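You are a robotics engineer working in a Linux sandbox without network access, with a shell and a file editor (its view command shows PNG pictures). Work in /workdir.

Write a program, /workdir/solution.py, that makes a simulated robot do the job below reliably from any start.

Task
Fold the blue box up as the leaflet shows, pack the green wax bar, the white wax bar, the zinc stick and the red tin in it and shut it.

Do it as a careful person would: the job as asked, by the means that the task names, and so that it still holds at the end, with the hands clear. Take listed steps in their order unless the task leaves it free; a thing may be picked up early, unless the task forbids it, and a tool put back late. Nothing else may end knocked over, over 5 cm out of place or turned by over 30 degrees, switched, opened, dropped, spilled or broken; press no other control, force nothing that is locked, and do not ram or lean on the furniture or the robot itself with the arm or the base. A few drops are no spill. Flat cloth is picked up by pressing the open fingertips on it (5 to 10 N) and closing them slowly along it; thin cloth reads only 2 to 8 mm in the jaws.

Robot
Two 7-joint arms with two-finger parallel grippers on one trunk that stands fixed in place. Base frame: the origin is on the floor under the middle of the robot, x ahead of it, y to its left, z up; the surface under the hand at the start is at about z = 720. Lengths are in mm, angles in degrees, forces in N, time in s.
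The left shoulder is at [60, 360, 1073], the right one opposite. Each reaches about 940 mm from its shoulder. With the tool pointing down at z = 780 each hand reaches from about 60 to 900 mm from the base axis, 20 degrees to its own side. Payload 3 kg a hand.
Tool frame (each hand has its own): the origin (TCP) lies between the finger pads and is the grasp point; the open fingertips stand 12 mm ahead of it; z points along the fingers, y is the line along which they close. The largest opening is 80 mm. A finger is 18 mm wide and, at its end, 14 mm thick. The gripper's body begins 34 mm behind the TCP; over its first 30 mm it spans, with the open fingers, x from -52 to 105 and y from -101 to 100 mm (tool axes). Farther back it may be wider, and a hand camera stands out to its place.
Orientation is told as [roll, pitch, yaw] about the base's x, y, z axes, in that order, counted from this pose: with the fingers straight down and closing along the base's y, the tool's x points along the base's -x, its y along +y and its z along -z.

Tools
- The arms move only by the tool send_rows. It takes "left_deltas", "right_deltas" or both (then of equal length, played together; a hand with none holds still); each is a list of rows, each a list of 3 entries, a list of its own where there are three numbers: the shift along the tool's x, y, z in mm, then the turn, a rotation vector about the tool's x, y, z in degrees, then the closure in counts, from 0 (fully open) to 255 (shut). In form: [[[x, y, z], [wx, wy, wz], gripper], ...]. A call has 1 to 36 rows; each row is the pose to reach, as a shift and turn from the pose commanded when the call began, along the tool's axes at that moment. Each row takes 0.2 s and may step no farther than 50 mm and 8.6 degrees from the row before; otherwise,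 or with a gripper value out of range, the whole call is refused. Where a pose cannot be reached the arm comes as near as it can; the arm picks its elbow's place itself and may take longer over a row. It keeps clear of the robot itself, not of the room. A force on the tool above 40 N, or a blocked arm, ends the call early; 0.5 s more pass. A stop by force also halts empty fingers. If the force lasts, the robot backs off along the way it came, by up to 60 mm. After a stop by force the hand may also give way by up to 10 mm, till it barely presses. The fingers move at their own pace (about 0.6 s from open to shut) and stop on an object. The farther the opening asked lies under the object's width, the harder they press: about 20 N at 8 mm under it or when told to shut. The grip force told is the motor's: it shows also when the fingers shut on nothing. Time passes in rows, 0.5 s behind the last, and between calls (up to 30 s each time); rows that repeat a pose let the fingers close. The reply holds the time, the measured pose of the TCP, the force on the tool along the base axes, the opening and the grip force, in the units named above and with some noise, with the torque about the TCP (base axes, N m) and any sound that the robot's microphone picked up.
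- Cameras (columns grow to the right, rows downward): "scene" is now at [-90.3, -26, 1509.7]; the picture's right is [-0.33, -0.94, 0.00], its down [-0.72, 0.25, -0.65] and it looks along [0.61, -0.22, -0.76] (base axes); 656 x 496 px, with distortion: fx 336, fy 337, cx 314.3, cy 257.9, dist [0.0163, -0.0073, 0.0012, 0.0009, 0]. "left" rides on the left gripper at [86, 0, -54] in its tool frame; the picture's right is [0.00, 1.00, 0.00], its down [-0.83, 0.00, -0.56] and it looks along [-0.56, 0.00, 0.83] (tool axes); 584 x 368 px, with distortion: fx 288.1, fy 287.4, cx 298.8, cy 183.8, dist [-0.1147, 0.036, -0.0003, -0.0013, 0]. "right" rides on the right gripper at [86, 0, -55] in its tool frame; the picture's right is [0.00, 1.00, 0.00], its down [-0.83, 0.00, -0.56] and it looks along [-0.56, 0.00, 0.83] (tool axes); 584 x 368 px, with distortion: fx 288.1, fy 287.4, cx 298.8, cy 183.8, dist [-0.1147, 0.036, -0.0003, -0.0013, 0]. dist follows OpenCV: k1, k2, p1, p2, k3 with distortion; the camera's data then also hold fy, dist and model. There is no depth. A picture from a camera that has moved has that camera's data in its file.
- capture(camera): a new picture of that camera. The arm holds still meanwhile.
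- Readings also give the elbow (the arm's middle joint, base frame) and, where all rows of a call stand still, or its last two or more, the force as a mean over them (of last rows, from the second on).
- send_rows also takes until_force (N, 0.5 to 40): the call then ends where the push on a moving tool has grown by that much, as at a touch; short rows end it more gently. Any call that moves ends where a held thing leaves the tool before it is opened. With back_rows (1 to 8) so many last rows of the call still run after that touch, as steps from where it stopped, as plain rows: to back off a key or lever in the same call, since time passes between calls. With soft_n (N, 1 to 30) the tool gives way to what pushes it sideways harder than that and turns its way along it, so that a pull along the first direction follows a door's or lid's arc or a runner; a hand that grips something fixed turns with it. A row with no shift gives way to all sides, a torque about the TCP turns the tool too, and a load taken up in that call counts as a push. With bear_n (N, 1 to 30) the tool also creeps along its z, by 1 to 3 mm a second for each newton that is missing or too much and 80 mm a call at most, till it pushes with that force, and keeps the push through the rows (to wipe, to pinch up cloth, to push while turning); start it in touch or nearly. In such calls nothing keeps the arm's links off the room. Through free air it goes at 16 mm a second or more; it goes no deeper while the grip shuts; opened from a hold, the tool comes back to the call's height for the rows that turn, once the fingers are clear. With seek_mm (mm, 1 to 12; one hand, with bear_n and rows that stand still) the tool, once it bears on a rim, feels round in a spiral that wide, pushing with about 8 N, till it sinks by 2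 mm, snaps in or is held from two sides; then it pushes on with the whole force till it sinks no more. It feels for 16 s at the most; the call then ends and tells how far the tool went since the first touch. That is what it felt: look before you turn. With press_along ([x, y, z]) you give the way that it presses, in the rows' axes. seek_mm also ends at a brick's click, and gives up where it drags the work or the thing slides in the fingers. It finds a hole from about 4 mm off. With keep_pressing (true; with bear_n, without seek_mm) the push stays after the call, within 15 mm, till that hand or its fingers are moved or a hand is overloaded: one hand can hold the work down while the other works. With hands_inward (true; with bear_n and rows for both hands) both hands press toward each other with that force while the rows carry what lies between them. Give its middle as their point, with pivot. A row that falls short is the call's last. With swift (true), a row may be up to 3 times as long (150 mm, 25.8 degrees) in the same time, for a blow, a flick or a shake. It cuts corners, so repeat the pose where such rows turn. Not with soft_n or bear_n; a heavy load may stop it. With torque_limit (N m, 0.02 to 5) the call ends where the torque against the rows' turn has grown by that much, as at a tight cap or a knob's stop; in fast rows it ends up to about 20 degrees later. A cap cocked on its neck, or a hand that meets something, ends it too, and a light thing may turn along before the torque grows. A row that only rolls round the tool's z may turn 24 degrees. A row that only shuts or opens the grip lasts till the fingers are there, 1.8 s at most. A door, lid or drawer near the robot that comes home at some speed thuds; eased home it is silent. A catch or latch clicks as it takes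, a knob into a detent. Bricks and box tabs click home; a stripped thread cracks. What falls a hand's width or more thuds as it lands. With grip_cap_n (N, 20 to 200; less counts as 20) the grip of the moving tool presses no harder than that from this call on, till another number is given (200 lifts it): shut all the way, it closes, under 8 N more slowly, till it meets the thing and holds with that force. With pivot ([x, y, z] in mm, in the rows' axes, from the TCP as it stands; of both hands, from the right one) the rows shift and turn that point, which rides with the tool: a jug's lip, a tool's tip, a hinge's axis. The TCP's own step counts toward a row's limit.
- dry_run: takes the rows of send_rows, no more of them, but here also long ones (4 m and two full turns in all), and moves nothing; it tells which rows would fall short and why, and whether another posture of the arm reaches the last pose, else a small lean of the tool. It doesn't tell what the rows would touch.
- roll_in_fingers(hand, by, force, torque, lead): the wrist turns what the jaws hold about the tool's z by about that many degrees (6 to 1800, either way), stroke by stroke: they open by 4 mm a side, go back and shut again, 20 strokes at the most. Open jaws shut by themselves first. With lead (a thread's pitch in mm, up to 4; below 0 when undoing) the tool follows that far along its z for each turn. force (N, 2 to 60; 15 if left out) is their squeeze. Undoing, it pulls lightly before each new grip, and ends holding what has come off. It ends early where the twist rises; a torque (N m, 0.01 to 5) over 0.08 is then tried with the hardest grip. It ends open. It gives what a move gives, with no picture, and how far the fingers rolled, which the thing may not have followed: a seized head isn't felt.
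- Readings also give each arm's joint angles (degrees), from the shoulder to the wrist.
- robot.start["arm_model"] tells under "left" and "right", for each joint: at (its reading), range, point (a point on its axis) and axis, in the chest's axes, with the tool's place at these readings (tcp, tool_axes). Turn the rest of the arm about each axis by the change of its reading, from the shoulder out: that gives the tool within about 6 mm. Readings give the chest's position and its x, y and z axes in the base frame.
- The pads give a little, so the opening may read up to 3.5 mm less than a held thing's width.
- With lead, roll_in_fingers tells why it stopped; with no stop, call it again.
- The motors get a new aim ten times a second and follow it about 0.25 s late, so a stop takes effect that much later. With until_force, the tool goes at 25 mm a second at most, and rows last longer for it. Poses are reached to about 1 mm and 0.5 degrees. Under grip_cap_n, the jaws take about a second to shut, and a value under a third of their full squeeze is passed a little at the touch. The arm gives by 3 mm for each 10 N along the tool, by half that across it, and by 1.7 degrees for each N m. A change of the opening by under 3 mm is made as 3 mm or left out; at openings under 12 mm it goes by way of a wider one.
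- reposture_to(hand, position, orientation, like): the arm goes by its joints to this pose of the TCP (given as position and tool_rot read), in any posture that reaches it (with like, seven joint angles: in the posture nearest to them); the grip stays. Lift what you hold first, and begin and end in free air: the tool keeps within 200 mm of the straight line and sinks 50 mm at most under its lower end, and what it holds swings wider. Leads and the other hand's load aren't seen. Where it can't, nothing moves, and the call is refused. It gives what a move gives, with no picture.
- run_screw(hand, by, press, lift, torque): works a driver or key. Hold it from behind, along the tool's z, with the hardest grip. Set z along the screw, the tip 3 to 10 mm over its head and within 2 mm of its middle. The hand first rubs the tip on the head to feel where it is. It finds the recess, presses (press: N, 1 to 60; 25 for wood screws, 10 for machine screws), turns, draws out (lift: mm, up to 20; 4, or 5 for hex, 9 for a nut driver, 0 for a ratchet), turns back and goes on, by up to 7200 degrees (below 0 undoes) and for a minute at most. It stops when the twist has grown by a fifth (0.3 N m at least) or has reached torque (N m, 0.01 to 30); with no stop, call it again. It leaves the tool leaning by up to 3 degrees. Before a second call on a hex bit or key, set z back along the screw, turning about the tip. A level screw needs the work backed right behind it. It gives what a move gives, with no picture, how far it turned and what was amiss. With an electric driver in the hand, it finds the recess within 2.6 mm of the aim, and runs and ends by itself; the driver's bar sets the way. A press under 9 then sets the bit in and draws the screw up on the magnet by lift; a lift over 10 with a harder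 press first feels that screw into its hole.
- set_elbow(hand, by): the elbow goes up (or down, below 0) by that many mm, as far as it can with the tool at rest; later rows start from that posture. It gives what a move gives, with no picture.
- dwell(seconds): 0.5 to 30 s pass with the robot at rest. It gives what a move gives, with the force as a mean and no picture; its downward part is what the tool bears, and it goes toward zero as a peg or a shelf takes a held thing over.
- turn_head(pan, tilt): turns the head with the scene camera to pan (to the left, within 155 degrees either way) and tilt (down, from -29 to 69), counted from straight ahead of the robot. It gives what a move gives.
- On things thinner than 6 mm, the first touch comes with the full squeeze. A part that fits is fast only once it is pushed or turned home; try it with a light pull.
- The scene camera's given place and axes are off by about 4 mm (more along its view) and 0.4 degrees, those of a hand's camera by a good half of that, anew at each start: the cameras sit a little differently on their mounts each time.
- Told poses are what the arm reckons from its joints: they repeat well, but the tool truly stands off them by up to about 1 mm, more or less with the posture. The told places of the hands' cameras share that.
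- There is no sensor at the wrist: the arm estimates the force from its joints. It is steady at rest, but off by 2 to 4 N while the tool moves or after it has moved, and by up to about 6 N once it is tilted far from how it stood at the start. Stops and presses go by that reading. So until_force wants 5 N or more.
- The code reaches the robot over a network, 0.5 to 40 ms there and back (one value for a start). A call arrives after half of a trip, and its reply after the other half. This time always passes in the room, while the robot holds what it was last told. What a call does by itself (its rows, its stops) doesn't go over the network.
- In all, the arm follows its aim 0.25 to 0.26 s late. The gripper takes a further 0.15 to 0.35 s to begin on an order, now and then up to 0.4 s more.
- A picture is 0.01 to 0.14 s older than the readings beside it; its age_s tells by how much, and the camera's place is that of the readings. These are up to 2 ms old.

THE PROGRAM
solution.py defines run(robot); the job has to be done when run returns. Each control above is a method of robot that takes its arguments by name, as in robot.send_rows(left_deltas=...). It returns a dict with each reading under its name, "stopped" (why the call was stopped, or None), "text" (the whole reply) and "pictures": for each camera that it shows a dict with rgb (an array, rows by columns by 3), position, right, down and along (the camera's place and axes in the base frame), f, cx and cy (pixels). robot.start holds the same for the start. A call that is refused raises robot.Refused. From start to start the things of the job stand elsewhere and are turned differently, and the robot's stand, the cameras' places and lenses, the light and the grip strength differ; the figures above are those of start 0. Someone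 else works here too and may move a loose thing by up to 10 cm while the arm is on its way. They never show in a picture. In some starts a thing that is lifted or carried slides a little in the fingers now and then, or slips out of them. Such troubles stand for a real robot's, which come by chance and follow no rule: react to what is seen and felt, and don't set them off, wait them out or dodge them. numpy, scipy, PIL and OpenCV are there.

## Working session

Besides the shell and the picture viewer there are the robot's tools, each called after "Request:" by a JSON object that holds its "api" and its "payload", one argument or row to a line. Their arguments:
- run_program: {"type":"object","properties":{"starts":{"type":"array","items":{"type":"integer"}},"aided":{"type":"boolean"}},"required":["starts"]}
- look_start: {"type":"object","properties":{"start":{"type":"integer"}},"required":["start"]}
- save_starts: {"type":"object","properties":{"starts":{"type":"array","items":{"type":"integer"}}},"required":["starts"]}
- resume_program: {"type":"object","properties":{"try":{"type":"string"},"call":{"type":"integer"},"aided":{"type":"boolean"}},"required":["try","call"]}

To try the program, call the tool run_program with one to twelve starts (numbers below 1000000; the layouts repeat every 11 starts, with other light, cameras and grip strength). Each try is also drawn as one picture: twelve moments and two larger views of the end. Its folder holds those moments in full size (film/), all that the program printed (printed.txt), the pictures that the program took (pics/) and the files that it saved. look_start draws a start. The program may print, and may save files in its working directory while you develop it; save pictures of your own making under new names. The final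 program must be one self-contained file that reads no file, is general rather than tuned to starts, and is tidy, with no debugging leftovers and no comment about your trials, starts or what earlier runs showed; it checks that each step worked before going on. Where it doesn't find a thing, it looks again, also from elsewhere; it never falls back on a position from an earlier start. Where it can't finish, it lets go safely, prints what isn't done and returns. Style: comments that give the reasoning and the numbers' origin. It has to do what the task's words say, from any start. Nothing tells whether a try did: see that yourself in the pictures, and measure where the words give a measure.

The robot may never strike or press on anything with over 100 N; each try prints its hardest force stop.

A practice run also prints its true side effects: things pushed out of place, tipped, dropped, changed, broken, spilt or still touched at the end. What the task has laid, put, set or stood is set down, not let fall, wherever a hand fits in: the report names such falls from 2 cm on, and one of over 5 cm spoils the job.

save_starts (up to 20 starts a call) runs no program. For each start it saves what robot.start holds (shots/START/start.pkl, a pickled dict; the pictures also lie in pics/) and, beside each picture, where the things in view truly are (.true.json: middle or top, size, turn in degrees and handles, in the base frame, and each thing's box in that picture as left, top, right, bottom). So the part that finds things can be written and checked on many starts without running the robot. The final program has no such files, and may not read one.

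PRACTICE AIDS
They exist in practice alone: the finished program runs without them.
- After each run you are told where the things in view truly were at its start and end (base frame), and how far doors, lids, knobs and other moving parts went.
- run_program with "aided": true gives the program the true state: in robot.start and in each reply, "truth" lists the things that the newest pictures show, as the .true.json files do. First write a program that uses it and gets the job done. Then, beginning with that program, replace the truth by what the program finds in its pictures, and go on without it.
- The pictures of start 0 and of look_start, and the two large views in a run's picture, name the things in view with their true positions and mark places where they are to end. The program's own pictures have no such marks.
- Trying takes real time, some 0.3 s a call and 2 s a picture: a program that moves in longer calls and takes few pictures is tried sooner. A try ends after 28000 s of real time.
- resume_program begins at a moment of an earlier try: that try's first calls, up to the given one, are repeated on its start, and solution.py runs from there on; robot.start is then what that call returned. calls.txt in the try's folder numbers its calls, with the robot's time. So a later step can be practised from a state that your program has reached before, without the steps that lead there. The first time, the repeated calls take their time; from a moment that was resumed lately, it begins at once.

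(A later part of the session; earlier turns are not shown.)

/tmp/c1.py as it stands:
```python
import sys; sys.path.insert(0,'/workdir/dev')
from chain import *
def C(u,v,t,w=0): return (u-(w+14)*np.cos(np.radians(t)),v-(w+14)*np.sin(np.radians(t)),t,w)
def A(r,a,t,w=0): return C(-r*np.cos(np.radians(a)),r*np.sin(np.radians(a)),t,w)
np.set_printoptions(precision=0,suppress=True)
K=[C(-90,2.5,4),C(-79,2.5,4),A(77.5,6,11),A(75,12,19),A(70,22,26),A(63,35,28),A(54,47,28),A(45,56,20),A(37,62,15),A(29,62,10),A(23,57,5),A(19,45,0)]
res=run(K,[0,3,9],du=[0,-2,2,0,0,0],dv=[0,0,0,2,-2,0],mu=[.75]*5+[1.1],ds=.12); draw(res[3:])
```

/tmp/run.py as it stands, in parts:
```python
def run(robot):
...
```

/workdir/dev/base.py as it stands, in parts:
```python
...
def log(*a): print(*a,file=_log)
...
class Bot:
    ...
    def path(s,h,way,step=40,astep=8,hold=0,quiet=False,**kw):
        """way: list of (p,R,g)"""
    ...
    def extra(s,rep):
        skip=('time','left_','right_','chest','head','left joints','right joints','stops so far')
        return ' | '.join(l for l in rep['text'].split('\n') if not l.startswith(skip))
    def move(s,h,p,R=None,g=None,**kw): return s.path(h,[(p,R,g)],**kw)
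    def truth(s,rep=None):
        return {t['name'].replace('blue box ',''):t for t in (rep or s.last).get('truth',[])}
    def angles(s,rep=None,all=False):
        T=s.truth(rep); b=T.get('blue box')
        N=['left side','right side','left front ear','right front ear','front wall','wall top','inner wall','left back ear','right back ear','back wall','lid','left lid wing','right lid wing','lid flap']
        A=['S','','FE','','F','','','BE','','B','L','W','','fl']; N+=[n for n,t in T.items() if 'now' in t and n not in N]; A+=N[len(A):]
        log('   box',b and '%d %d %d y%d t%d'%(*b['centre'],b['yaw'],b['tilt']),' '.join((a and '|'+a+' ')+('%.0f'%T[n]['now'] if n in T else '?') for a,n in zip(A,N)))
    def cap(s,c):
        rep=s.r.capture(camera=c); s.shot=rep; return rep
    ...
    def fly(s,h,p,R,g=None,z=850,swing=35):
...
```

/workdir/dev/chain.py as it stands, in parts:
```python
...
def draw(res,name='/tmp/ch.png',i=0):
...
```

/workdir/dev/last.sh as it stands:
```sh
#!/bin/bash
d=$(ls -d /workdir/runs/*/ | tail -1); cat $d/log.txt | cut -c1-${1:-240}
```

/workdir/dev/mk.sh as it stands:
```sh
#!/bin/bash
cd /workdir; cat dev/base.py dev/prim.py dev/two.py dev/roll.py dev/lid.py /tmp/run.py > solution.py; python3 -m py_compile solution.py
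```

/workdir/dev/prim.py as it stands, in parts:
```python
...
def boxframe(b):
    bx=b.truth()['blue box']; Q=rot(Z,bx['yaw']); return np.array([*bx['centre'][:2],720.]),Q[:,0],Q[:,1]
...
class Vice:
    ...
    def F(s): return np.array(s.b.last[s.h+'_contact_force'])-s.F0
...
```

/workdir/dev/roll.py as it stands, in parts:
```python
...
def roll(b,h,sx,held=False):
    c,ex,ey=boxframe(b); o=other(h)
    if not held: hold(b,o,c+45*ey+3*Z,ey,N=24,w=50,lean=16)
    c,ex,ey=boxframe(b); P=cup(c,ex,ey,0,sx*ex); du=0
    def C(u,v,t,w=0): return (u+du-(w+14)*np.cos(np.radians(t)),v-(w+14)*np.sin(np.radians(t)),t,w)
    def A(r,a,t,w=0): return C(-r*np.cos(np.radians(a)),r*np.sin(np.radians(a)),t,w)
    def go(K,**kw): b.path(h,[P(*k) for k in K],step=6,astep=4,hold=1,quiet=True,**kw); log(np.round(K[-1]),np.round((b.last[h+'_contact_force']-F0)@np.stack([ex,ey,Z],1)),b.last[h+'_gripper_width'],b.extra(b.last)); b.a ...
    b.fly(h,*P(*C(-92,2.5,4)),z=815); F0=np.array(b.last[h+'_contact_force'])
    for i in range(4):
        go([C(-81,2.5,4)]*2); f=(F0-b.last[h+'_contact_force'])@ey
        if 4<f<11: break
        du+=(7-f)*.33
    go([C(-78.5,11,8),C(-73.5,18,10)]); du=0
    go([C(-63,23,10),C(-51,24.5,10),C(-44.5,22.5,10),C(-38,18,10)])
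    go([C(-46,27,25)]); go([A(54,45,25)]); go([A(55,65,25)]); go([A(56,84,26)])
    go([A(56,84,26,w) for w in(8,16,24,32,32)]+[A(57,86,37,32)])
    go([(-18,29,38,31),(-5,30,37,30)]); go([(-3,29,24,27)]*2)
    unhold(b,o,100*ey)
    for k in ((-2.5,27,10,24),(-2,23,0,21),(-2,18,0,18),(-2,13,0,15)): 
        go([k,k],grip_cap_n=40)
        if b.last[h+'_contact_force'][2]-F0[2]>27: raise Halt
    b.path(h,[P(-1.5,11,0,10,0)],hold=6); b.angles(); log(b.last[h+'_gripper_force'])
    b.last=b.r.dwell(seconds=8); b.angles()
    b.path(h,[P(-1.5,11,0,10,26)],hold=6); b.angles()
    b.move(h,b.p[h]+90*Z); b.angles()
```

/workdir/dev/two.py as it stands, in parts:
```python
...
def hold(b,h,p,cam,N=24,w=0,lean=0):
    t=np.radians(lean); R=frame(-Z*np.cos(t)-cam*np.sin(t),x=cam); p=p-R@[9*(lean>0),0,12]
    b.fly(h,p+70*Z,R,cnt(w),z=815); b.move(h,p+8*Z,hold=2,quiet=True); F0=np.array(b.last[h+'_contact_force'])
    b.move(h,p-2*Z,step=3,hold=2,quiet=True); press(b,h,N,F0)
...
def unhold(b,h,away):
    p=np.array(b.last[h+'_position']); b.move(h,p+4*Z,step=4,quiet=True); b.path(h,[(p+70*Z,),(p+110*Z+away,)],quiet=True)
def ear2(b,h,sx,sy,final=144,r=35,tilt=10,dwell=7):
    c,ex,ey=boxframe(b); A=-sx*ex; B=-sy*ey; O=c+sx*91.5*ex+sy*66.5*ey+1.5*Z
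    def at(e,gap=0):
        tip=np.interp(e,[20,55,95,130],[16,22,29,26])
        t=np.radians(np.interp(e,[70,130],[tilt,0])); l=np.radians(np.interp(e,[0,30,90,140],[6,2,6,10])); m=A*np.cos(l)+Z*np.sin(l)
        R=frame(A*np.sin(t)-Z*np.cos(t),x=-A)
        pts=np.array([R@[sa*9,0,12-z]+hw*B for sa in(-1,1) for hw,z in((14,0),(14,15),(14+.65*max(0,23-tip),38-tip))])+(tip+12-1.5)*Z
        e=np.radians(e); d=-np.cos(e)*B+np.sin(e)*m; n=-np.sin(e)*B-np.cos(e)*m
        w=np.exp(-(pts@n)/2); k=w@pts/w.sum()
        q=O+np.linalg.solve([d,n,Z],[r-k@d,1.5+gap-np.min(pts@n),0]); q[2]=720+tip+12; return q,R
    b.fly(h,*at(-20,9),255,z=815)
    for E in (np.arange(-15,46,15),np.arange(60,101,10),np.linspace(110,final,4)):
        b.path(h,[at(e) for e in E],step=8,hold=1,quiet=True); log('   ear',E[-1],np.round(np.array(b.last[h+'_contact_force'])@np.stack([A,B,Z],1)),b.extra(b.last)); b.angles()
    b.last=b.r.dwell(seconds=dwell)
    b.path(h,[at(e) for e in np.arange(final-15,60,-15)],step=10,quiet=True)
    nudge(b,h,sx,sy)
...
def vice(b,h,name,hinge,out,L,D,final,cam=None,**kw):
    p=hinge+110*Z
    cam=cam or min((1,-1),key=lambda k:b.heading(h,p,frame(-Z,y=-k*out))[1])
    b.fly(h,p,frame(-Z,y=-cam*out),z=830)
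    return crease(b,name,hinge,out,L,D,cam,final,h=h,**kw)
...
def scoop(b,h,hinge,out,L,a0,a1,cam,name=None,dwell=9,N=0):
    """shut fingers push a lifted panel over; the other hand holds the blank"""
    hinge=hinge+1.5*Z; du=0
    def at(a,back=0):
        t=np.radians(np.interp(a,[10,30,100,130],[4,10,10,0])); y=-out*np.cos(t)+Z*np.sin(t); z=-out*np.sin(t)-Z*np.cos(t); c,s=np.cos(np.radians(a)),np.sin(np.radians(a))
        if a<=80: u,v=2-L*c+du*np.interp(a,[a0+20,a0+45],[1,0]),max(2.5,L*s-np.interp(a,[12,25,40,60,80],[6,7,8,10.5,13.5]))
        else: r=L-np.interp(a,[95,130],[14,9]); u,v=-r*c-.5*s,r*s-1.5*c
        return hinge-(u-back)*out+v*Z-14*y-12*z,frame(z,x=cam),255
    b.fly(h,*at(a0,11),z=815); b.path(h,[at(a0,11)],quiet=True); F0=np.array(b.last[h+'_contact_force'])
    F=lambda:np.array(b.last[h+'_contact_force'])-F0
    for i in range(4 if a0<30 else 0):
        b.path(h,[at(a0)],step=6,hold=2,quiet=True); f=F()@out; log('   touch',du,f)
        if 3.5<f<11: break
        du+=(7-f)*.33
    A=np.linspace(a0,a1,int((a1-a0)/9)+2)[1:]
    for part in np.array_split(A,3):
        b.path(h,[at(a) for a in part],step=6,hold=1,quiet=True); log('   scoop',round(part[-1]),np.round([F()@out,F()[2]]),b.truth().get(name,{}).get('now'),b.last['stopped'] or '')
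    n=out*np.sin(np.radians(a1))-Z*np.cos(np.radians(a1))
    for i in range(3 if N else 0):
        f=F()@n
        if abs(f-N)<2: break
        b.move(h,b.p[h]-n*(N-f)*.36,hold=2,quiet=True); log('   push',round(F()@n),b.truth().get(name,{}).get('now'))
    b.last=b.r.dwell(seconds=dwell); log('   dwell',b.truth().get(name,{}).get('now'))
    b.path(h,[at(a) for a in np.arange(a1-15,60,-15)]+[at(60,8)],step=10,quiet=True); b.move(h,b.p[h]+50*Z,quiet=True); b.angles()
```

```bash
cd /workdir; cat > dev/short.sh <<'EOF'
#!/bin/bash
/workdir/dev/last.sh ${1:-170} | grep -v '^fly' | sed "s/${2:-|BE.*}//" | tr '\n' '@' | sed 's/@   box/ ;/g' | tr '@' '\n' | tr -s ' '
EOF
chmod +x dev/short.sh; dev/short.sh
```

```text
hold right [-0.8 1.4 19.9] ; 549 -201 722 y-165 t0 |S ? ? |FE ? ? |F 0 3 11 ; 549 -201 722 y-165 t0 |S 91 ? |FE 82 ? |F 0 3 11 ; 549 -201 722 y-165 t0 |S 86 ? |FE 81 ? |F 0 3 ? ; 549 -201 722 y-165 t0 |S ? 92 |FE ? 84 |F 0 3 11 ; 549 -201 722 y-165 t0 |S ? 88 |FE ? 82 |F 0 3 ? 
hold right [-2.8 -0.6 24.4] ; 548 -201 721 y-165 t0 |S 86 88 |FE 81 82 |F 0 3 11 
[-95. 2. 4. 0.] [ 2. -1. -0.] 0.0 ; 548 -201 721 y-165 t0 |S 86 88 |FE 81 82 |F -0 3 10 
[-93. 2. 4. 0.] [ 3. -4. 0.] 0.0 ; 548 -201 721 y-165 t0 |S 86 88 |FE 81 82 |F -0 4 10 
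[-85. 16. 10. 0.] [ 2. -6. 3.] 0.0 ; 548 -201 721 y-165 t0 |S 86 88 |FE 81 82 |F 3 11 20 
[-52. 16. 10. 0.] [ 2. -1. 8.] 0.0 ; 549 -201 721 y-165 t0 |S 86 88 |FE 81 82 |F -0 12 101 
[-59. 21. 25. 0.] [-0. -0. 1.] 0.0 ; 549 -201 721 y-165 t0 |S 86 88 |FE 81 82 |F 5 10 74 
[-51. 32. 25. 0.] [ 2. -2. 0.] 0.0 ; 549 -201 721 y-165 t0 |S 86 88 |FE 81 82 |F 18 10 75 
[-36. 44. 25. 0.] [ 1. -3. -1.] 0.0 ; 549 -201 721 y-165 t0 |S 86 88 |FE 81 82 |F 35 11 76 
[-18. 50. 26. 0.] [ 2. -2. 3.] 0.0 ; 549 -201 721 y-165 t0 |S 84 86 |FE 82 84 |F 52 11 77 
[-41. 29. 37. 32.] [ 1. -1. 1.] 31.8 ; 549 -201 721 y-165 t0 |S 83 85 |FE 81 83 |F 47 11 83 
[-5 30 37 30] [ 2. -3. 4.] 29.6 ; 549 -201 721 y-165 t0 |S 81 84 |FE 88 88 |F 82 10 82 
[-3 29 24 27] [-0. -0. 4.] 26.8 ; 549 -201 721 y-165 t0 |S 81 84 |FE 89 89 |F 88 13 92 
[-2. 27. 10. 24.] [-0. 2. 5.] 24.0 ; 550 -204 721 y-165 t0 |S 82 84 |FE 89 89 |F 87 14 111 
[-2 23 0 21] [ 4. -0. 4.] 20.4 stopped in row 4 (left hand): the held thing left the tool; the commanded pose is now the measured one ; 549 -203 721 y-165 t0 |S 84 84 |FE 90 90 |F 90 14 124 
[-2 18 0 18] [ 3. -0. 1.] 18.6 stopped in row 4 (left hand): the held thing left the tool; the commanded pose is now the measured one ; 549 -202 721 y-165 t0 |S 85 85 |FE 90 90 |F 90 21 126 
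[-2 13 0 15] [ 5. -2. 16.] 16.4 ; 549 -202 721 y-165 t0 |S 86 86 |FE 90 90 |F 91 30 125 
t443.3 left [ 531. -137.7 744.5] err [ 1.2 -1.9 7.6] 0.6 F [-1.7, 3.3, 14.0] w 10.0 ; 549 -202 721 y-165 t0 |S 86 86 |FE 90 90 |F 91 50 124 
23.5 ; 550 -203 722 y-165 t0 |S 87 87 |FE 90 90 |F 91 59 120 
t454.4 left [ 531. -137.7 744.5] err [ 1.3 -2. 7.3] 0.2 F [1.6, -2.2, 3.0] w 25.8 ; 548 -197 722 y-165 t0 |S 87 87 |FE 89 89 |F 87 45 103 
t455.6 left [ 531. -137.7 834.5] err [-0.3 0.5 0.1] 0.2 F [1.6, -0.5, 1.1] w 26.4 ; 545 -187 785 y-165 t16 |S 87 87 |FE 89 89 |F 84 42 97 ; 545 -187 785 y-165 t16 |S 87 87 |FE 89 89 |F 84 42 97 
```

```bash
cd /workdir; cat > /tmp/c3.py <<'EOF'
exec(open('/tmp/c1.py').read().split('K=[')[0])
w=28
K=[C(-90,2.5,2,w),C(-80,2.5,2,w),C(-77.5,11,7,w),C(-72.5,18,10,w),C(-63,23,10,w),C(-53,25,10,w),A(58,32,18,w),A(58,45,25,w),A(59,65,30,w),A(59,85,35,w),A(59,100,38,w),(-12,29,38,w),(-5,29,34,w),(-3,29,22,w),(-2.5,27,10,24),(-2,23,0,21),(-2,18,0,18),(-2,13,0,15),(-1.5,11,0,9)]
res=run(K,[0,3,10],du=[0,-2.5,2,0,0,0,0],dv=[0,0,0,1.5,-1.5,0,0],mu=[.9]*5+[.6,1.2],ds=.025,stop=False); draw(res[4:16])
EOF
python3 /tmp/c3.py | sed 's/ F \[.*lo/ lo/; s/  */ /g'
```

```text
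[-122. 1. 2. 28.] | -0 3 11 f 9 | -0 3 10 f 2 | -0 3 12 f14 | -0 3 11 f 9 | -0 3 11 f 9 | -0 3 11 f 9 | -0 3 11 f 9 lo 3
[-119. 6. 7. 28.] | 0 9 18 f 9 | 3 6 14 f 2 | -0 9 19 f14 | 0 9 18 f 9 | 0 9 17 f 9 | 0 9 18 f 9 | 0 9 18 f 9 lo 6
[-114. 11. 10. 28.] | 1 14 23 f 8 | 4 11 19 f 6 | -0 15 26 f12 | 1 14 24 f 9 | 1 13 23 f 8 | 1 14 23 f 8 | 1 14 23 f 8 lo 11
[-104. 16. 10. 28.] | -0 16 40 f13 | -0 20 32 f11 | -0 17 44 f15 | -0 16 41 f13 | -0 16 40 f13 | 0 23 34 f12 | -0 16 40 f13 lo 17
[-94. 18. 10. 28.] | -0 18 57 f13 | -0 19 51 f13 | -0 18 60 f11 | -0 18 57 f13 | -0 18 56 f13 | 2 37 33 f 9 | -0 16 58 f15 lo 18
[-89. 18. 18. 28.] | 6 19 54 f 8 | 5 20 48 f 8 | 6 21 57 f 8 | 6 20 54 f 7 | 6 19 54 f 8 | 8 36 29 f 7 | 4 19 56 f 9 lo 16
[-79. 23. 25. 28.] | 17 25 51 f 7 | 16 26 46 f 7 | 18 25 53 f 7 | 17 24 51 f 7 | 17 25 50 f 7 | 21 37 29 f 7 | 15 25 53 f 7 lo 19
[-61. 32. 30. 28.] | 38 25 48 f 5 | 36 27 44 f 5 | 40 24 50 f 5 | 38 24 48 f 5 | 38 26 47 f 6 | 42 35 28 f 6 | 37 26 50 f 5 lo 28
[-40. 35. 35. 28.] | 59 24 47 f 5 | 55 28 44 f 5 | 62 23 47 f 5 | 59 23 47 f 5 | 59 26 47 f 5 | 63 34 26 f 6 | 57 25 48 f 5 lo 25
[-23. 32. 38. 28.] | 75 24 44 f 8 | 70 28 44 f 7 | 78 21 43 f 8 | 74 23 45 f 6 | 76 24 42 f10 | 79 33 25 f 6 | 74 24 45 f 9 lo 19
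[-12. 29. 38. 28.] | 87 27 46 f11 | 81 38 41 f12 | 91 25 46 f10 | 86 25 46 f10 | 89 30 45 f12 | 92 31 20 f11 | 85 29 48 f11 lo 17
[-5. 29. 34. 28.] | 98 25 44 f11 | 92 38 40 f10 | 102 23 43 f10 | 96 24 45 f10 | 100 28 43 f12 | 103 26 17 f11 | 96 29 46 f10 lo 23
[-3. 29. 22. 28.] | 104 34 46 f12 | 97 48 41 f10 | 109 25 47 f11 | 102 32 47 f11 | 106 37 44 f13 | 110 30 18 f15 | 102 37 47 f11 lo 29
[-2. 27. 10. 24.] | 100 74 43 f12 | 95 82 39 f11 | 104 67 45 f13 | 98 69 44 f11 | 103 79 41 f13 | 105 80 22 f17 | 99 73 45 f11 lo 30
[-2. 23. 0. 21.] | 103 88 47 f21 | 97 94 45 f21 | 107 84 48 f20 | 99 91 44 f16 | 107 86 49 f26 | 109 85 33 f30 | 102 89 48 f19 lo 31
[-2. 18. 0. 18.] | 91 100 53 f24 | 86 104 52 f26 | 99 92 59 f26 | 91 99 52 f21 | 90 100 56 f29 | 109 87 45 f42 | 103 90 64 f26 lo 23
[-2. 13. 0. 15.] | 90 101 64 f14 | 87 104 64 f14 | 96 95 69 f16 | 90 101 63 f15 | 90 101 66 f13 | 93 98 68 f44 | 90 101 64 f25 lo 19
[-2. 11. 0. 9.] | 89 102 79 f17 | 87 105 79 f16 | 90 102 79 f22 | 89 102 79 f18 | 89 102 79 f16 | 89 102 79 f13 | 89 102 79 f20 lo 18
max [104. 102. 79.] rest [55. 53. 39.]
```

```bash
cd /workdir && sed -n 200,216p runs/052_start7/calls.txt | tr '\n' ';'; python3 - <<'EOF'
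s=open('dev/roll.py').read()
s=s.replace("go([C(-63,23,10),C(-51,24.5,10),C(-44.5,22.5,10),C(-38,18,10)])","go([C(-63,23,10),C(-51,24.5,10),C(-49,24,10)])")
s=s.replace("b.path(h,[P(-1.5,11,0,10,26)],hold=6)","b.path(h,[P(-1.5,11,0,10,60)],hold=6)")
open('dev/roll.py','w').write(s)
EOF
cat > /tmp/run.py <<'EOF'
def run(robot):
  try:
    b=Bot(robot); c,ex,ey=boxframe(b)
    roll(b,'left',1,True)
    b.cap('scene'); b.angles()
  except Halt: pass
EOF
dev/mk.sh
```

```text
200 395.2 s send_rows;201 396.3 s send_rows;202 397.7 s send_rows;203 398.8 s send_rows;204 400.0 s send_rows;205 401.9 s send_rows;206 403.2 s reposture_to;207 404.0 s send_rows;208 405.3 s send_rows;209 407.1 s send_rows;210 408.6 s send_rows;211 409.8 s send_rows;212 410.7 s reposture_to;213 411.9 s send_rows;214 413.2 s send_rows;215 414.4 s send_rows;216 415.9 s send_rows;
```

Request:
{"api": "resume_program", "payload": {
  "try": "052_start7",
  "call": 211,
  "aided": true
}}

```text
start 7: the program ran to its end; ended at 456 s after 25 calls; force stops 0; side effects: none; picture: runs/053_start7/film.png
truly, at the start (base frame, mm): blue box middle [628.0, -283.0, 721.0], turned -91.0 degrees; green wax bar middle [508.0, -56.0, 732.0], turned -62.0 degrees; blue box inside top [629.0, -283.0, 723.0], turned -91.0 degrees; white wax bar middle [599.0, 6.0, 732.0], turned 4.0 degrees; zinc stick middle [561.0, -484.0, 733.0], turned 80.0 degrees; red tin middle [762.0, -463.0, 731.0], turned 30.0 degrees; blue box left side middle [630.0, -172.0, 721.0], turned to 0.0 degrees (shut 90.0, open 0.0); blue box left front ear middle [540.0, -171.0, 721.0], turned to 0.0 degrees (shut 90.0, open 0.0); blue box left back ear middle [718.0, -174.0, 721.0], turned to 0.0 degrees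 (shut 90.0, open 0.0); blue box right front ear middle [536.0, -393.0, 721.0], turned to 0.0 degrees (shut 90.0, open 0.0); blue box inner wall middle [494.0, -281.0, 721.0], turned to 0.0 degrees (shut 90.0, open 0.0); blue box left lid wing middle [804.0, -185.0, 721.0], turned to 0.0 degrees (shut 90.0, open 0.0); blue box wall top middle [516.0, -281.0, 721.0], turned to -0.0 degrees (shut 90.0, open 0.0); blue box front wall middle [539.0, -282.0, 721.0], turned to -0.0 degrees (shut 90.0, open 0.0); blue box right side middle [626.0, -394.0, 721.0], turned to 0.0 degrees (shut 90.0, open 0.0); blue box back wall middle [716.0, -285.0, 721.0], turned to -0.0 degrees (shut 90.0, open 0.0)
truly, at the end (base frame, mm): blue box middle [550.0, -205.0, 722.0], turned -165.0 degrees; green wax bar middle [791.0, -640.0, 732.0], turned -62.0 degrees; blue box inside top [551.0, -207.0, 723.0], turned -165.0 degrees; white wax bar middle [692.0, -739.0, 732.0], turned 4.0 degrees; zinc stick middle [601.0, -691.0, 733.0], turned 80.0 degrees; blue box inner wall middle [531.0, -131.0, 767.0], turned to 72.2 degrees (shut 90.0, open 0.0); blue box wall top middle [527.0, -115.0, 756.0], turned to 30.1 degrees (shut 90.0, open 0.0); blue box front wall middle [530.0, -127.0, 737.0], turned to 52.1 degrees (shut 90.0, open 0.0); blue box right front ear middle [467.0, -157.0, 742.0], turned to 84.5 degrees (shut 90.0, open 0.0); blue box left front ear middle [600.0, -122.0, 743.0], turned to 83.3 degrees (shut 90.0, open 0.0); blue box lid middle [594.0, -372.0, 722.0], turned to -0.0 degrees (shut 90.0, open 0.0); blue box back wall middle [573.0, -291.0, 722.0], turned to -0.0 degrees (shut 90.0, open 0.0); blue box right back ear middle [479.0, -315.0, 741.0], turned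 to -12.0 degrees (shut 90.0, open 0.0); blue box left back ear middle [664.0, -266.0, 741.0], turned to -4.7 degrees (shut 90.0, open 0.0); blue box right side middle [461.0, -229.0, 741.0], turned to 86.9 degrees (shut 90.0, open 0.0); blue box left side middle [640.0, -182.0, 741.0], turned to 85.5 degrees (shut 90.0, open 0.0)
truly, parts that move: blue box left side turns from 90 (shut) to 0 (open) degrees: 0 at the start, 0 to 91.2 on the way, 85.5 at the end; blue box left front ear turns from 90 (shut) to 0 (open) degrees: 0 at the start, 0 to 99.7 on the way, 83.3 at the end; blue box left back ear turns from 90 (shut) to 0 (open) degrees: 0 at the start, -4.7 to 0 on the way, -4.7 at the end; blue box right front ear turns from 90 (shut) to 0 (open) degrees: 0 at the start, 0 to 105.7 on the way, 84.5 at the end; blue box inner wall turns from 90 (shut) to 0 (open) degrees: 0 at the start, 0 to 124.7 on the way, 72.2 at the end; blue box left lid wing turns from 90 (shut) to 0 (open) degrees: 0 at the start, 0 to 0.1 on the way, 0.1 at the end; blue box wall top turns from 90 (shut) to 0 (open) degrees: -0 at the start, -0 to 55.7 on the way, 30.1 at the end; blue box front wall turns from 90 (shut) to 0 (open) degrees: -0 at the start, -0 to 91.8 on the way, 52.1 at the end
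```

```bash
cd /workdir; dev/short.sh
```

```text
[-95. 2. 4. 0.] [ 2. 0. -1.] 0.0 ; 548 -201 721 y-165 t0 |S 86 88 |FE 81 82 |F 0 4 11 
[-93. 2. 4. 0.] [ 2. -3. -0.] 0.0 ; 548 -201 721 y-165 t0 |S 86 88 |FE 81 82 |F -0 4 10 
[-91. 2. 4. 0.] [ 3. -6. 0.] 0.0 ; 548 -201 721 y-165 t0 |S 86 88 |FE 81 82 |F -0 3 10 
[-84. 16. 10. 0.] [ 2. -8. 2.] 0.0 ; 549 -201 721 y-165 t0 |S 86 88 |FE 81 82 |F 2 12 22 
[-63. 22. 10. 0.] [ 1. -4. 3.] 0.0 ; 549 -201 721 y-165 t0 |S 86 88 |FE 81 82 |F 0 16 62 
[-59. 21. 25. 0.] [-0. -4. 3.] 0.0 ; 549 -201 721 y-165 t0 |S 86 88 |FE 81 82 |F 4 16 66 
[-51. 32. 25. 0.] [ 1. -4. 0.] 0.0 ; 549 -201 721 y-165 t0 |S 86 88 |FE 81 82 |F 16 16 67 
[-36. 44. 25. 0.] [ 1. -2. 1.] 0.0 ; 549 -201 721 y-165 t0 |S 86 88 |FE 81 82 |F 36 16 66 
[-18. 50. 26. 0.] [ 1. -1. 2.] 0.0 ; 549 -201 721 y-165 t0 |S 84 86 |FE 83 84 |F 57 15 63 
[-41. 29. 37. 32.] [ 1. -1. 3.] 32.0 ; 549 -201 721 y-165 t0 |S 82 85 |FE 83 85 |F 61 13 60 
[-5 30 37 30] [ 0. -3. 5.] 29.2 ; 549 -201 721 y-165 t0 |S 81 84 |FE 99 106 |F 92 15 59 
[-3 29 24 27] [ 1. -1. 6.] 26.4 ; 549 -201 721 y-165 t0 |S 81 84 |FE 100 106 |F 92 20 77 
[-2. 27. 10. 24.] [-1. 2. 4.] 23.6 ; 549 -201 721 y-165 t0 |S 81 84 |FE 91 90 |F 90 19 103 
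[-2 23 0 21] [ 3. -0. 12.] 21.2 ; 549 -202 721 y-165 t0 |S 82 84 |FE 91 92 |F 91 20 114 
[-2 18 0 18] [ 3. -1. 15.] 19.6 ; 549 -202 721 y-165 t0 |S 83 84 |FE 90 91 |F 90 21 120 
[-2 13 0 15] [ 4. -2. 20.] 16.8 ; 549 -202 721 y-165 t0 |S 85 85 |FE 90 90 |F 91 25 124 
t442.5 left [ 531. -137.7 744.5] err [ 1.7 -2.1 11.3] 0.7 F [-1.9, 4.2, 20.2] w 12.0 ; 549 -202 721 y-165 t0 |S 86 86 |FE 90 90 |F 91 41 125 
30.5 ; 550 -202 722 y-165 t0 |S 87 87 |FE 90 90 |F 91 56 122 
t454.6 left [ 531. -137.7 744.5] err [ 1.4 -0.8 10.2] 0.4 F [1.1, -1.2, 1.3] w 59.6 ; 550 -205 722 y-165 t0 |S 86 87 |FE 83 84 |F 52 30 72 
t455.7 left [ 531. -137.7 834.5] err [0.3 0.6 0.1] 0.1 F [1.9, 0.1, 1.4] w 59.6 ; 550 -205 722 y-165 t0 |S ? 87 |FE 83 84 |F 52 30 72 ; 550 -205 722 y-165 t0 |S ? 87 |FE 83 84 |F 52 30 72 
```

```bash
cd /workdir; python3 - <<'EOF'
s=open('dev/two.py').read()
a=s.index('    for i in range(3 if N else 0)'); e=s.index('    b.last=b.r.dwell(seconds=dwell);')
s=s[:a]+'''    goal=b.p[h].copy()
    for i in range(6 if N else 0):
        err=np.array(b.last[h+'_position'])-goal; f=F()@n
        log('   push',round(f),np.round([-err@out,err[2]],1),b.truth().get(name,{}).get('now'))
        if err@n<.5: break
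        b.move(h,b.p[h]-n*min(1.5*err@n,(N-f)*.33),hold=7,quiet=True)
'''+s[e:]
s=s.replace("final=144,r=35","final=153,r=35").replace("b.fly(h,*at(-20,9),255,z=815)\n    for E in (np.arange(-15,46,15)","b.fly(h,*at(-35,7),255,z=815)\n    for E in (np.arange(-30,46,15)")
s=s.replace("; log('   ear',E[-1],np.round(np.array(b.last[h+'_contact_force'])@np.stack([A,B,Z],1)),b.extra(b.last)); b.angles()\n    b.last=b.r.dwell(seconds=dwell)","\n    b.last=b.r.dwell(seconds=dwell); b.angles()")
open('dev/two.py','w').write(s)
EOF
cat > /tmp/run.py <<'EOF'
def run(robot):
  try:
    b=Bot(robot)
    b.cap('scene'); c,ex,ey=boxframe(b)
    b.fly('right',c+200*ey+130*Z,b.R['right'])
    hold(b,'left',c-95*ey+3*Z,-ey,N=24,w=40,lean=12)
    for sx,n in ((-1,'left side'),(1,'right side')):
        c,ex,ey=boxframe(b); scoop(b,'right',c+sx*91.5*ex+35*ey,sx*ex,39,min(60,b.truth().get(n,{'now':70})['now']),153,ey,n,N=26,dwell=7)
    unhold(b,'left',-100*ey)
    b.cap('scene'); c,ex,ey=boxframe(b)
    hold(b,'right',c+135*ey+3*Z,ey,N=22,w=80,lean=15)
    for sx in (-1,1): ear2(b,"left",sx,-1)
    unhold(b,'right',100*ey)
    b.cap('scene'); c,ex,ey=boxframe(b)
    if not vice(b,'left','inner wall',c-110.5*ey,-ey,42,33,122,cam=-1,names=['front wall','wall top','inner wall'],first=42,then=[]): return
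    b.move('left',c-170*ey+110*Z,quiet=True)
    b.cap('scene'); roll(b,'left',1)
    b.cap('scene'); b.angles()
  except Halt: pass
EOF
dev/mk.sh
```

```text
(no output)
```

Request:
{"api": "resume_program", "payload": {
  "try": "041_start7",
  "call": 94,
  "aided": true
}}

```text
start 7: the program ran to its end; ended at 429 s after 122 calls; force stops 0; side effects: none; picture: runs/054_start7/film.png
truly, at the start (base frame, mm): blue box middle [628.0, -283.0, 721.0], turned -91.0 degrees; green wax bar middle [508.0, -56.0, 732.0], turned -62.0 degrees; blue box inside top [629.0, -283.0, 723.0], turned -91.0 degrees; white wax bar middle [599.0, 6.0, 732.0], turned 4.0 degrees; zinc stick middle [561.0, -484.0, 733.0], turned 80.0 degrees; red tin middle [762.0, -463.0, 731.0], turned 30.0 degrees; blue box left side middle [630.0, -172.0, 721.0], turned to 0.0 degrees (shut 90.0, open 0.0); blue box left front ear middle [540.0, -171.0, 721.0], turned to 0.0 degrees (shut 90.0, open 0.0); blue box left back ear middle [718.0, -174.0, 721.0], turned to 0.0 degrees (shut 90.0, open 0.0); blue box right front ear middle [536.0, -393.0, 721.0], turned to 0.0 degrees (shut 90.0, open 0.0); blue box inner wall middle [494.0, -281.0, 721.0], turned to 0.0 degrees (shut 90.0, open 0.0); blue box left lid wing middle [804.0, -185.0, 721.0], turned to 0.0 degrees (shut 90.0, open 0.0); blue box wall top middle [516.0, -281.0, 721.0], turned to -0.0 degrees (shut 90.0, open 0.0); blue box front wall middle [539.0, -282.0, 721.0], turned to -0.0 degrees (shut 90.0, open 0.0); blue box right side middle [626.0, -394.0, 721.0], turned to 0.0 degrees (shut 90.0, open 0.0); blue box back wall middle [716.0, -285.0, 721.0], turned to -0.0 degrees (shut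 90.0, open 0.0)
truly, at the end (base frame, mm): blue box middle [551.0, -213.0, 722.0], turned -166.0 degrees; green wax bar middle [791.0, -640.0, 732.0], turned -62.0 degrees; blue box inside top [552.0, -214.0, 723.0], turned -166.0 degrees; white wax bar middle [692.0, -739.0, 732.0], turned 4.0 degrees; zinc stick middle [601.0, -691.0, 733.0], turned 80.0 degrees; blue box inner wall middle [533.0, -139.0, 766.0], turned to 76.9 degrees (shut 90.0, open 0.0); blue box wall top middle [529.0, -122.0, 756.0], turned to 29.5 degrees (shut 90.0, open 0.0); blue box front wall middle [532.0, -134.0, 737.0], turned to 52.5 degrees (shut 90.0, open 0.0); blue box left front ear middle [601.0, -132.0, 741.0], turned to 88.4 degrees (shut 90.0, open 0.0); blue box right front ear middle [470.0, -164.0, 741.0], turned to 87.8 degrees (shut 90.0, open 0.0); blue box lid middle [592.0, -380.0, 722.0], turned to 0.0 degrees (shut 90.0, open 0.0); blue box back wall middle [572.0, -299.0, 722.0], turned to -0.0 degrees (shut 90.0, open 0.0); blue box right side middle [463.0, -234.0, 741.0], turned to 90.5 degrees (shut 90.0, open 0.0); blue box left side middle [640.0, -191.0, 741.0], turned to 89.3 degrees (shut 90.0, open 0.0); blue box left back ear middle [667.0, -274.0, 741.0], turned to -16.8 degrees (shut 90.0, open 0.0); blue box right back ear middle [475.0, -320.0, 741.0], turned to -21.4 degrees (shut 90.0, open 0.0)
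truly, parts that move: blue box left side turns from 90 (shut) to 0 (open) degrees: 0 at the start, 0 to 150.8 on the way, 89.3 at the end; blue box left front ear turns from 90 (shut) to 0 (open) degrees: 0 at the start, -37.8 to 149.8 on the way, 88.4 at the end; blue box left back ear turns from 90 (shut) to 0 (open) degrees: 0 at the start, -38.4 to 0.4 on the way, -16.8 at the end; blue box right front ear turns from 90 (shut) to 0 (open) degrees: 0 at the start, -46.4 to 148.8 on the way, 87.8 at the end; blue box inner wall turns from 90 (shut) to 0 (open) degrees: 0 at the start, -0.1 to 136.2 on the way, 76.9 at the end; blue box left lid wing turns from 90 (shut) to 0 (open) degrees: 0 at the start, 0 to 0.1 on the way, 0.1 at the end; blue box wall top turns from 90 (shut) to 0 (open) degrees: -0 at the start, -0 to 55.8 on the way, 29.5 at the end; blue box front wall turns from 90 (shut) to 0 (open) degrees: -0 at the start, -0 to 90.9 on the way, 52.5 at the end
```

```bash
cd /workdir; dev/short.sh 200
```

```text
hold left [-2.7 2. 21.6] ; 549 -198 722 y-166 t0 |S 16 78 |FE 0 -8 |F -0 0 -0 
 touch 0 1.0662820413526657
 touch 1.9581269263536205 4.632444853401618
 scoop 67 [8. 5.] 59.1 
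 scoop 110 [5. 2.] 103.1 
 scoop 153 [8. 7.] 137.9 
 push 9 [-3.6 4.3] 137.9
 push 14 [-1.5 2.1] 143.0
 push 18 [-0.3 0. ] 146.8
 dwell 150.8 ; 548 -199 722 y-166 t0 |S 89 78 |FE -16 -8 |F -0 0 -0 
 scoop 94 [ 2. -1.] 94.3 
 scoop 128 [ 3. -0.] 126.6 
 scoop 153 [9. 6.] 143.0 
 push 10 [-2.2 2.8] 143.0
 push 17 [ 0.4 -0.1] 148.4
 dwell 152.9 ; 549 -199 722 y-166 t0 |S 89 90 |FE -16 -21 |F -0 0 -0 
hold right [ 0.6 1.2 20.9] ; 549 -198 722 y-166 t0 |S 89 90 |FE -16 -21 |F -0 0 -0 ; 549 -198 722 y-166 t0 |S 77 90 |FE 150 -21 |F -0 0 -0 ; 549 -198 722 y-166 t0 |S 91 90 |FE 88 -21 |F -0 0 -0 ; 549 -198 722 y-166 t0 |S 89 90 |FE 87 -21 |F -0 0 -0 ; 549 -198 722 y-166 t0 |S 89 77 |FE 87 149 |F -0 0 -0 ; 549 -198 722 y-166 t0 |S 89 91 |FE 87 87 |F -0 0 -0 ; 549 -198 722 y-166 t0 |S 89 90 |FE 87 86 |F -0 0 -0 
inner wall D 33
s1 t348 in (-45.3 1.7) out (39.4 10.8) tilt 6.1 w 71.2/63.1 gf 21 F 8 -3 28 [0.0, 7.3, 7.1] D31.9 [549.0, -201.0] -166.0 
s1 t351 in (-44.9 1.5) out (36.5 19.6) tilt 12.5 w 69.4/63.1 gf 19 F 5 1 24 [0.0, 13.7, 14.1] D31.9 [549.0, -201.0] -166.0 
s1 t353 in (-44.2 1.8) out (31.0 28.0) tilt 19.2 w 65.6/63.1 gf 13 F 3 1 26 [-0.0, 14.9, 28.0] D31.9 [549.0, -201.0] -166.0 
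dwell t360 in (-44.2 1.8) out (31.0 28.0) tilt 19.2 w 65.6/63.1 gf 14 F 3 1 27 [-0.0, 14.5, 28.6] D31.9 [550.0, -201.0] -166.0 
STOP t361 in (-40.3 3.2) out (31.6 26.6) tilt 18.0 w 61.6/63.1 gf 0 F 0 -0 -1 [0.0, 1.9, 11.6] D31.9 [549.0, -203.0] -166.0 stopped in row 2 (left hand): the held thing left the tool; the comman
 rest [0.0, 1.9, 11.6]
hold right [ 1.4 1.3 22.7] ; 551 -208 721 y-166 t0 |S 89 90 |FE 87 86 |F 0 2 12 
[-95. 2. 4. 0.] [-2. -2. -1.] 0.0 ; 551 -208 721 y-166 t0 |S 89 90 |FE 87 86 |F 0 2 12 
[-93. 2. 4. 0.] [-3. -4. -0.] 0.0 ; 551 -208 721 y-166 t0 |S 89 90 |FE 87 86 |F 0 2 12 
[-92. 2. 4. 0.] [-2. -6. 0.] 0.0 ; 551 -208 721 y-166 t0 |S 89 90 |FE 87 86 |F -0 2 12 
[-85. 16. 10. 0.] [-1. -9. 3.] 0.0 ; 551 -209 721 y-166 t0 |S 89 90 |FE 87 86 |F 2 11 24 
[-63. 22. 10. 0.] [-2. -4. 2.] 0.0 ; 551 -209 721 y-166 t0 |S 89 90 |FE 87 86 |F 0 14 65 
[-59. 21. 25. 0.] [-2. -6. 4.] 0.0 ; 551 -209 721 y-166 t0 |S 89 90 |FE 87 86 |F 3 14 69 
[-51. 32. 25. 0.] [-3. -5. -1.] 0.0 ; 551 -209 721 y-166 t0 |S 89 90 |FE 87 86 |F 15 14 71 
[-36. 44. 25. 0.] [-3. -5. 1.] 0.0 ; 551 -209 721 y-166 t0 |S 89 90 |FE 87 86 |F 36 14 70 
[-18. 50. 26. 0.] [-4. -3. 1.] 0.0 ; 551 -209 721 y-166 t0 |S 89 89 |FE 87 87 |F 58 13 66 
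[-41. 29. 37. 32.] [-4. -2. 2.] 31.8 ; 551 -209 721 y-166 t0 |S 89 89 |FE 87 87 |F 61 12 63 
[-5 30 37 30] [-2. -5. 3.] 29.0 ; 551 -209 721 y-166 t0 |S 89 89 |FE 95 95 |F 91 15 63 
[-3 29 24 27] [-1. -3. 5.] 26.0 ; 551 -209 721 y-166 t0 |S 89 89 |FE 94 94 |F 91 17 83 
[-2. 27. 10. 24.] [0. 0. 4.] 23.6 ; 552 -210 721 y-166 t0 |S 89 89 |FE 90 90 |F 90 15 109 
[-2 23 0 21] [-1. -1. 5.] 19.2 ; 551 -211 721 y-166 t0 |S 89 89 |FE 90 90 |F 89 14 131 
[-2 18 0 18] [-4. 1. 1.] 18.8 ; 551 -209 721 y-166 t0 |S 89 89 |FE 90 90 |F 90 15 136 
[-2 13 0 15] [-2. -1. 10.] 16.6 ; 551 -209 721 y-166 t0 |S 89 89 |FE 90 90 |F 91 20 136 
t415.1 left [ 535.2 -144.4 744.5] err [ 0.4 -3.3 8. ] 0.7 F [-1.1, 0.5, 14.4] w 12.8 ; 551 -209 721 y-166 t0 |S 90 90 |FE 90 90 |F 91 32 132 
33.1 ; 551 -210 722 y-166 t0 |S 90 90 |FE 90 90 |F 91 56 122 
t428.0 left [ 535.2 -144.4 744.5] err [ 0.3 -1.3 4.7] 0.3 F [1.0, -0.4, 0.5] w 59.4 ; 551 -213 722 y-166 t0 |S 89 90 |FE 88 88 |F 52 30 77 
t429.1 left [ 535.2 -144.4 834.5] err [-0.4 0.1 -0.1] 0.2 F [1.1, -0.4, 1.5] w 59.4 ; 551 -213 722 y-166 t0 |S 89 90 |FE 88 88 |F 52 30 77 ; 551 -213 722 y-166 t0 |S 89 90 |FE 88 88 |F 52 30 77 
```

```bash
cd /workdir; tail -27 runs/054_start7/calls.txt | head -5; python3 - <<'EOF'
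s=open('dev/roll.py').read()
a=s.index('    go([C(-78.5,11,8)'); e=s.index('    go([(-18,29,38,31)')
s=s[:a]+'''    go([A(79.5,6,11),A(77,12,19),A(72,22,26)]); du=0
    go([A(63,35,28),A(54,47,28)]); go([A(45,56,20),A(38,61,15)])
    go([A(48,48,22),A(54,42,25)]); go([A(54,52,28),A(54,65,30)]); go([A(55,84,32)])
    go([A(55,84,32,w) for w in(8,16,24,32,32)]+[A(56,86,37,32)])
'''+s[e:]
s=s.replace("go([(-18,29,38,31),(-5,30,37,30)]);","go([(-18,29,38,31)]); go([(-5,30,37,30)]);")
open('dev/roll.py','w').write(s)
EOF
cat > /tmp/run.py <<'EOF'
def run(robot):
  try:
    b=Bot(robot); c,ex,ey=boxframe(b)
    roll(b,'left',1,True)
    b.cap('scene'); b.angles()
  except Halt: pass
EOF
dev/mk.sh
```

```text
190 377.7 s send_rows
191 381.8 s send_rows
192 383.3 s reposture_to
193 384.6 s send_rows
194 386.0 s send_rows
```

Request:
{"api": "resume_program", "payload": {
  "try": "054_start7",
  "call": 191,
  "aided": true
}}

```text
start 7: the program ran to its end; ended at 429 s after 27 calls; force stops 0; side effects: none; picture: runs/055_start7/film.png
truly, at the start (base frame, mm): blue box middle [628.0, -283.0, 721.0], turned -91.0 degrees; green wax bar middle [508.0, -56.0, 732.0], turned -62.0 degrees; blue box inside top [629.0, -283.0, 723.0], turned -91.0 degrees; white wax bar middle [599.0, 6.0, 732.0], turned 4.0 degrees; zinc stick middle [561.0, -484.0, 733.0], turned 80.0 degrees; red tin middle [762.0, -463.0, 731.0], turned 30.0 degrees; blue box left side middle [630.0, -172.0, 721.0], turned to 0.0 degrees (shut 90.0, open 0.0); blue box left front ear middle [540.0, -171.0, 721.0], turned to 0.0 degrees (shut 90.0, open 0.0); blue box left back ear middle [718.0, -174.0, 721.0], turned to 0.0 degrees (shut 90.0, open 0.0); blue box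 right front ear middle [536.0, -393.0, 721.0], turned to 0.0 degrees (shut 90.0, open 0.0); blue box inner wall middle [494.0, -281.0, 721.0], turned to 0.0 degrees (shut 90.0, open 0.0); blue box left lid wing middle [804.0, -185.0, 721.0], turned to 0.0 degrees (shut 90.0, open 0.0); blue box wall top middle [516.0, -281.0, 721.0], turned to -0.0 degrees (shut 90.0, open 0.0); blue box front wall middle [539.0, -282.0, 721.0], turned to -0.0 degrees (shut 90.0, open 0.0); blue box right side middle [626.0, -394.0, 721.0], turned to 0.0 degrees (shut 90.0, open 0.0); blue box back wall middle [716.0, -285.0, 721.0], turned to -0.0 degrees (shut 90.0, open 0.0)
truly, at the end (base frame, mm): blue box middle [551.0, -199.0, 722.0], turned -166.0 degrees; green wax bar middle [791.0, -640.0, 732.0], turned -62.0 degrees; blue box inside top [551.0, -201.0, 723.0], turned -166.0 degrees; white wax bar middle [692.0, -739.0, 732.0], turned 4.0 degrees; zinc stick middle [601.0, -691.0, 733.0], turned 80.0 degrees; blue box inner wall middle [525.0, -97.0, 747.0], turned to 21.2 degrees (shut 90.0, open 0.0); blue box right front ear middle [469.0, -151.0, 741.0], turned to 87.8 degrees (shut 90.0, open 0.0); blue box left front ear middle [601.0, -119.0, 742.0], turned to 88.4 degrees (shut 90.0, open 0.0); blue box lid middle [593.0, -367.0, 722.0], turned to -0.0 degrees (shut 90.0, open 0.0); blue box front wall middle [529.0, -113.0, 722.0], turned to 0.2 degrees (shut 90.0, open 0.0); blue box wall top middle [525.0, -94.0, 725.0], turned to 80.7 degrees (shut 90.0, open 0.0); blue box back wall middle [573.0, -286.0, 722.0], turned to -0.0 degrees (shut 90.0, open 0.0); blue box right side middle [462.0, -222.0, 741.0], turned to 89.3 degrees (shut 90.0, open 0.0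); blue box left side middle [640.0, -177.0, 741.0], turned to 88.4 degrees (shut 90.0, open 0.0); blue box right back ear middle [475.0, -308.0, 741.0], turned to -21.4 degrees (shut 90.0, open 0.0); blue box right lid wing middle [495.0, -394.0, 722.0], turned to 0.1 degrees (shut 90.0, open 0.0)
truly, parts that move: blue box left side turns from 90 (shut) to 0 (open) degrees: 0 at the start, 0 to 150.8 on the way, 88.4 at the end; blue box left front ear turns from 90 (shut) to 0 (open) degrees: 0 at the start, -37.8 to 149.8 on the way, 88.4 at the end; blue box left back ear turns from 90 (shut) to 0 (open) degrees: 0 at the start, -38.4 to 0.4 on the way, -16.8 at the end; blue box right front ear turns from 90 (shut) to 0 (open) degrees: 0 at the start, -46.4 to 148.8 on the way, 87.8 at the end; blue box inner wall turns from 90 (shut) to 0 (open) degrees: 0 at the start, -0.1 to 43.2 on the way, 21.2 at the end; blue box left lid wing turns from 90 (shut) to 0 (open) degrees: 0 at the start, 0 to 0 on the way, 0 at the end; blue box wall top turns from 90 (shut) to 0 (open) degrees: -0 at the start, -0 to 135.6 on the way, 80.7 at the end; blue box front wall turns from 90 (shut) to 0 (open) degrees: -0 at the start, -0.2 to 13 on the way, 0.2 at the end
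```

```bash
cd /workdir; dev/short.sh 200
```

```text
[-95. 2. 4. 0.] [-1. -1. -0.] 0.0 ; 551 -208 721 y-166 t0 |S 89 90 |FE 87 86 |F -0 2 11 
[-93. 2. 4. 0.] [ 1. -4. 2.] 0.0 ; 551 -208 721 y-166 t0 |S 89 90 |FE 87 86 |F -0 2 11 
[-92. 2. 4. 0.] [-0. -4. 2.] 0.0 ; 551 -208 721 y-166 t0 |S 89 90 |FE 87 86 |F -0 2 11 
[-91. 2. 4. 0.] [ 0. -7. 2.] 0.0 ; 551 -209 721 y-166 t0 |S 89 90 |FE 87 86 |F -0 1 11 
[-75. 21. 26. 0.] [-1. -6. 2.] 0.0 ; 552 -209 721 y-166 t0 |S 89 90 |FE 87 86 |F 5 15 31 
[-49. 33. 28. 0.] [-1. -6. 3.] 0.0 ; 552 -209 721 y-166 t0 |S 89 90 |FE 87 86 |F 13 44 40 
[-32. 30. 15. 0.] [-1. -6. 2.] 0.0 ; 552 -209 721 y-166 t0 |S 89 90 |FE 87 86 |F 11 87 35 
[-53. 30. 25. 0.] [ 0. -2. 1.] 0.0 ; 552 -209 721 y-166 t0 |S 89 90 |FE 87 86 |F 6 63 25 
[-35. 42. 30. 0.] [-0. -3. 1.] 0.0 ; 552 -209 721 y-166 t0 |S 89 90 |FE 87 86 |F 12 76 27 
[-18. 47. 32. 0.] [ 1. -3. 2.] 0.0 ; 552 -209 721 y-166 t0 |S 89 90 |FE 87 86 |F 6 81 30 
[-41. 28. 37. 32.] [ 6. -9. 27.] 31.0 ; 552 -209 721 y-166 t0 |S 89 90 |FE 87 86 |F -0 51 33 
[-18 29 38 31] [ 3. 5. 15.] 30.4 ; 552 -209 721 y-166 t0 |S 89 90 |FE 87 86 |F -0 81 43 
[-5 30 37 30] [-1. -0. 4.] 31.8 ; 552 -209 721 y-166 t0 |S 89 90 |FE 87 86 |F -0 101 43 
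[-3 29 24 27] [ 0. -2. 4.] 26.8 ; 552 -209 721 y-166 t0 |S 89 90 |FE 87 86 |F 1 108 38 
[-2. 27. 10. 24.] [-1. -1. 3.] 23.8 ; 555 -217 722 y-166 t0 |S 89 90 |FE 87 86 |F 0 109 34 
[-2 23 0 21] [-2. -1. 4.] 20.8 ; 555 -218 722 y-166 t0 |S 89 90 |FE 87 86 |F -0 113 35 
[-2 18 0 18] [-0. -0. 5.] 17.8 ; 555 -218 722 y-166 t0 |S 89 90 |FE 89 89 |F -0 119 35 
[-2 13 0 15] [-0. -0. 6.] 14.6 ; 555 -219 722 y-166 t0 |S 89 90 |FE 94 94 |F -0 127 35 
t416.7 left [ 535.2 -144.4 744.5] err [ 0.2 -1.3 1. ] 0.2 F [1.4, -2.7, 4.1] w 0.0 ; 554 -211 722 y-166 t0 |S 89 90 |FE 98 98 |F 0 136 36 
27.4 ; 554 -211 722 y-166 t0 |S 89 90 |FE 98 98 |F 0 136 36 
t427.8 left [ 535.2 -144.4 744.5] err [-0.1 -0.9 0.9] 0.2 F [0.9, 0.3, 4.6] w 60.0 ; 549 -190 722 y-166 t0 |S 88 89 |FE 98 98 |F -0 136 33 
t428.9 left [ 535.2 -144.4 834.5] err [ 0.1 -0.6 0. ] 0.2 F [0.2, -0.9, -0.2] w 60.0 ; 551 -199 722 y-166 t0 |S 88 89 |FE 88 88 |F 0 81 21 ; 551 -199 722 y-166 t0 |S 88 89 |FE 88 88 |F 0 81 21 
```

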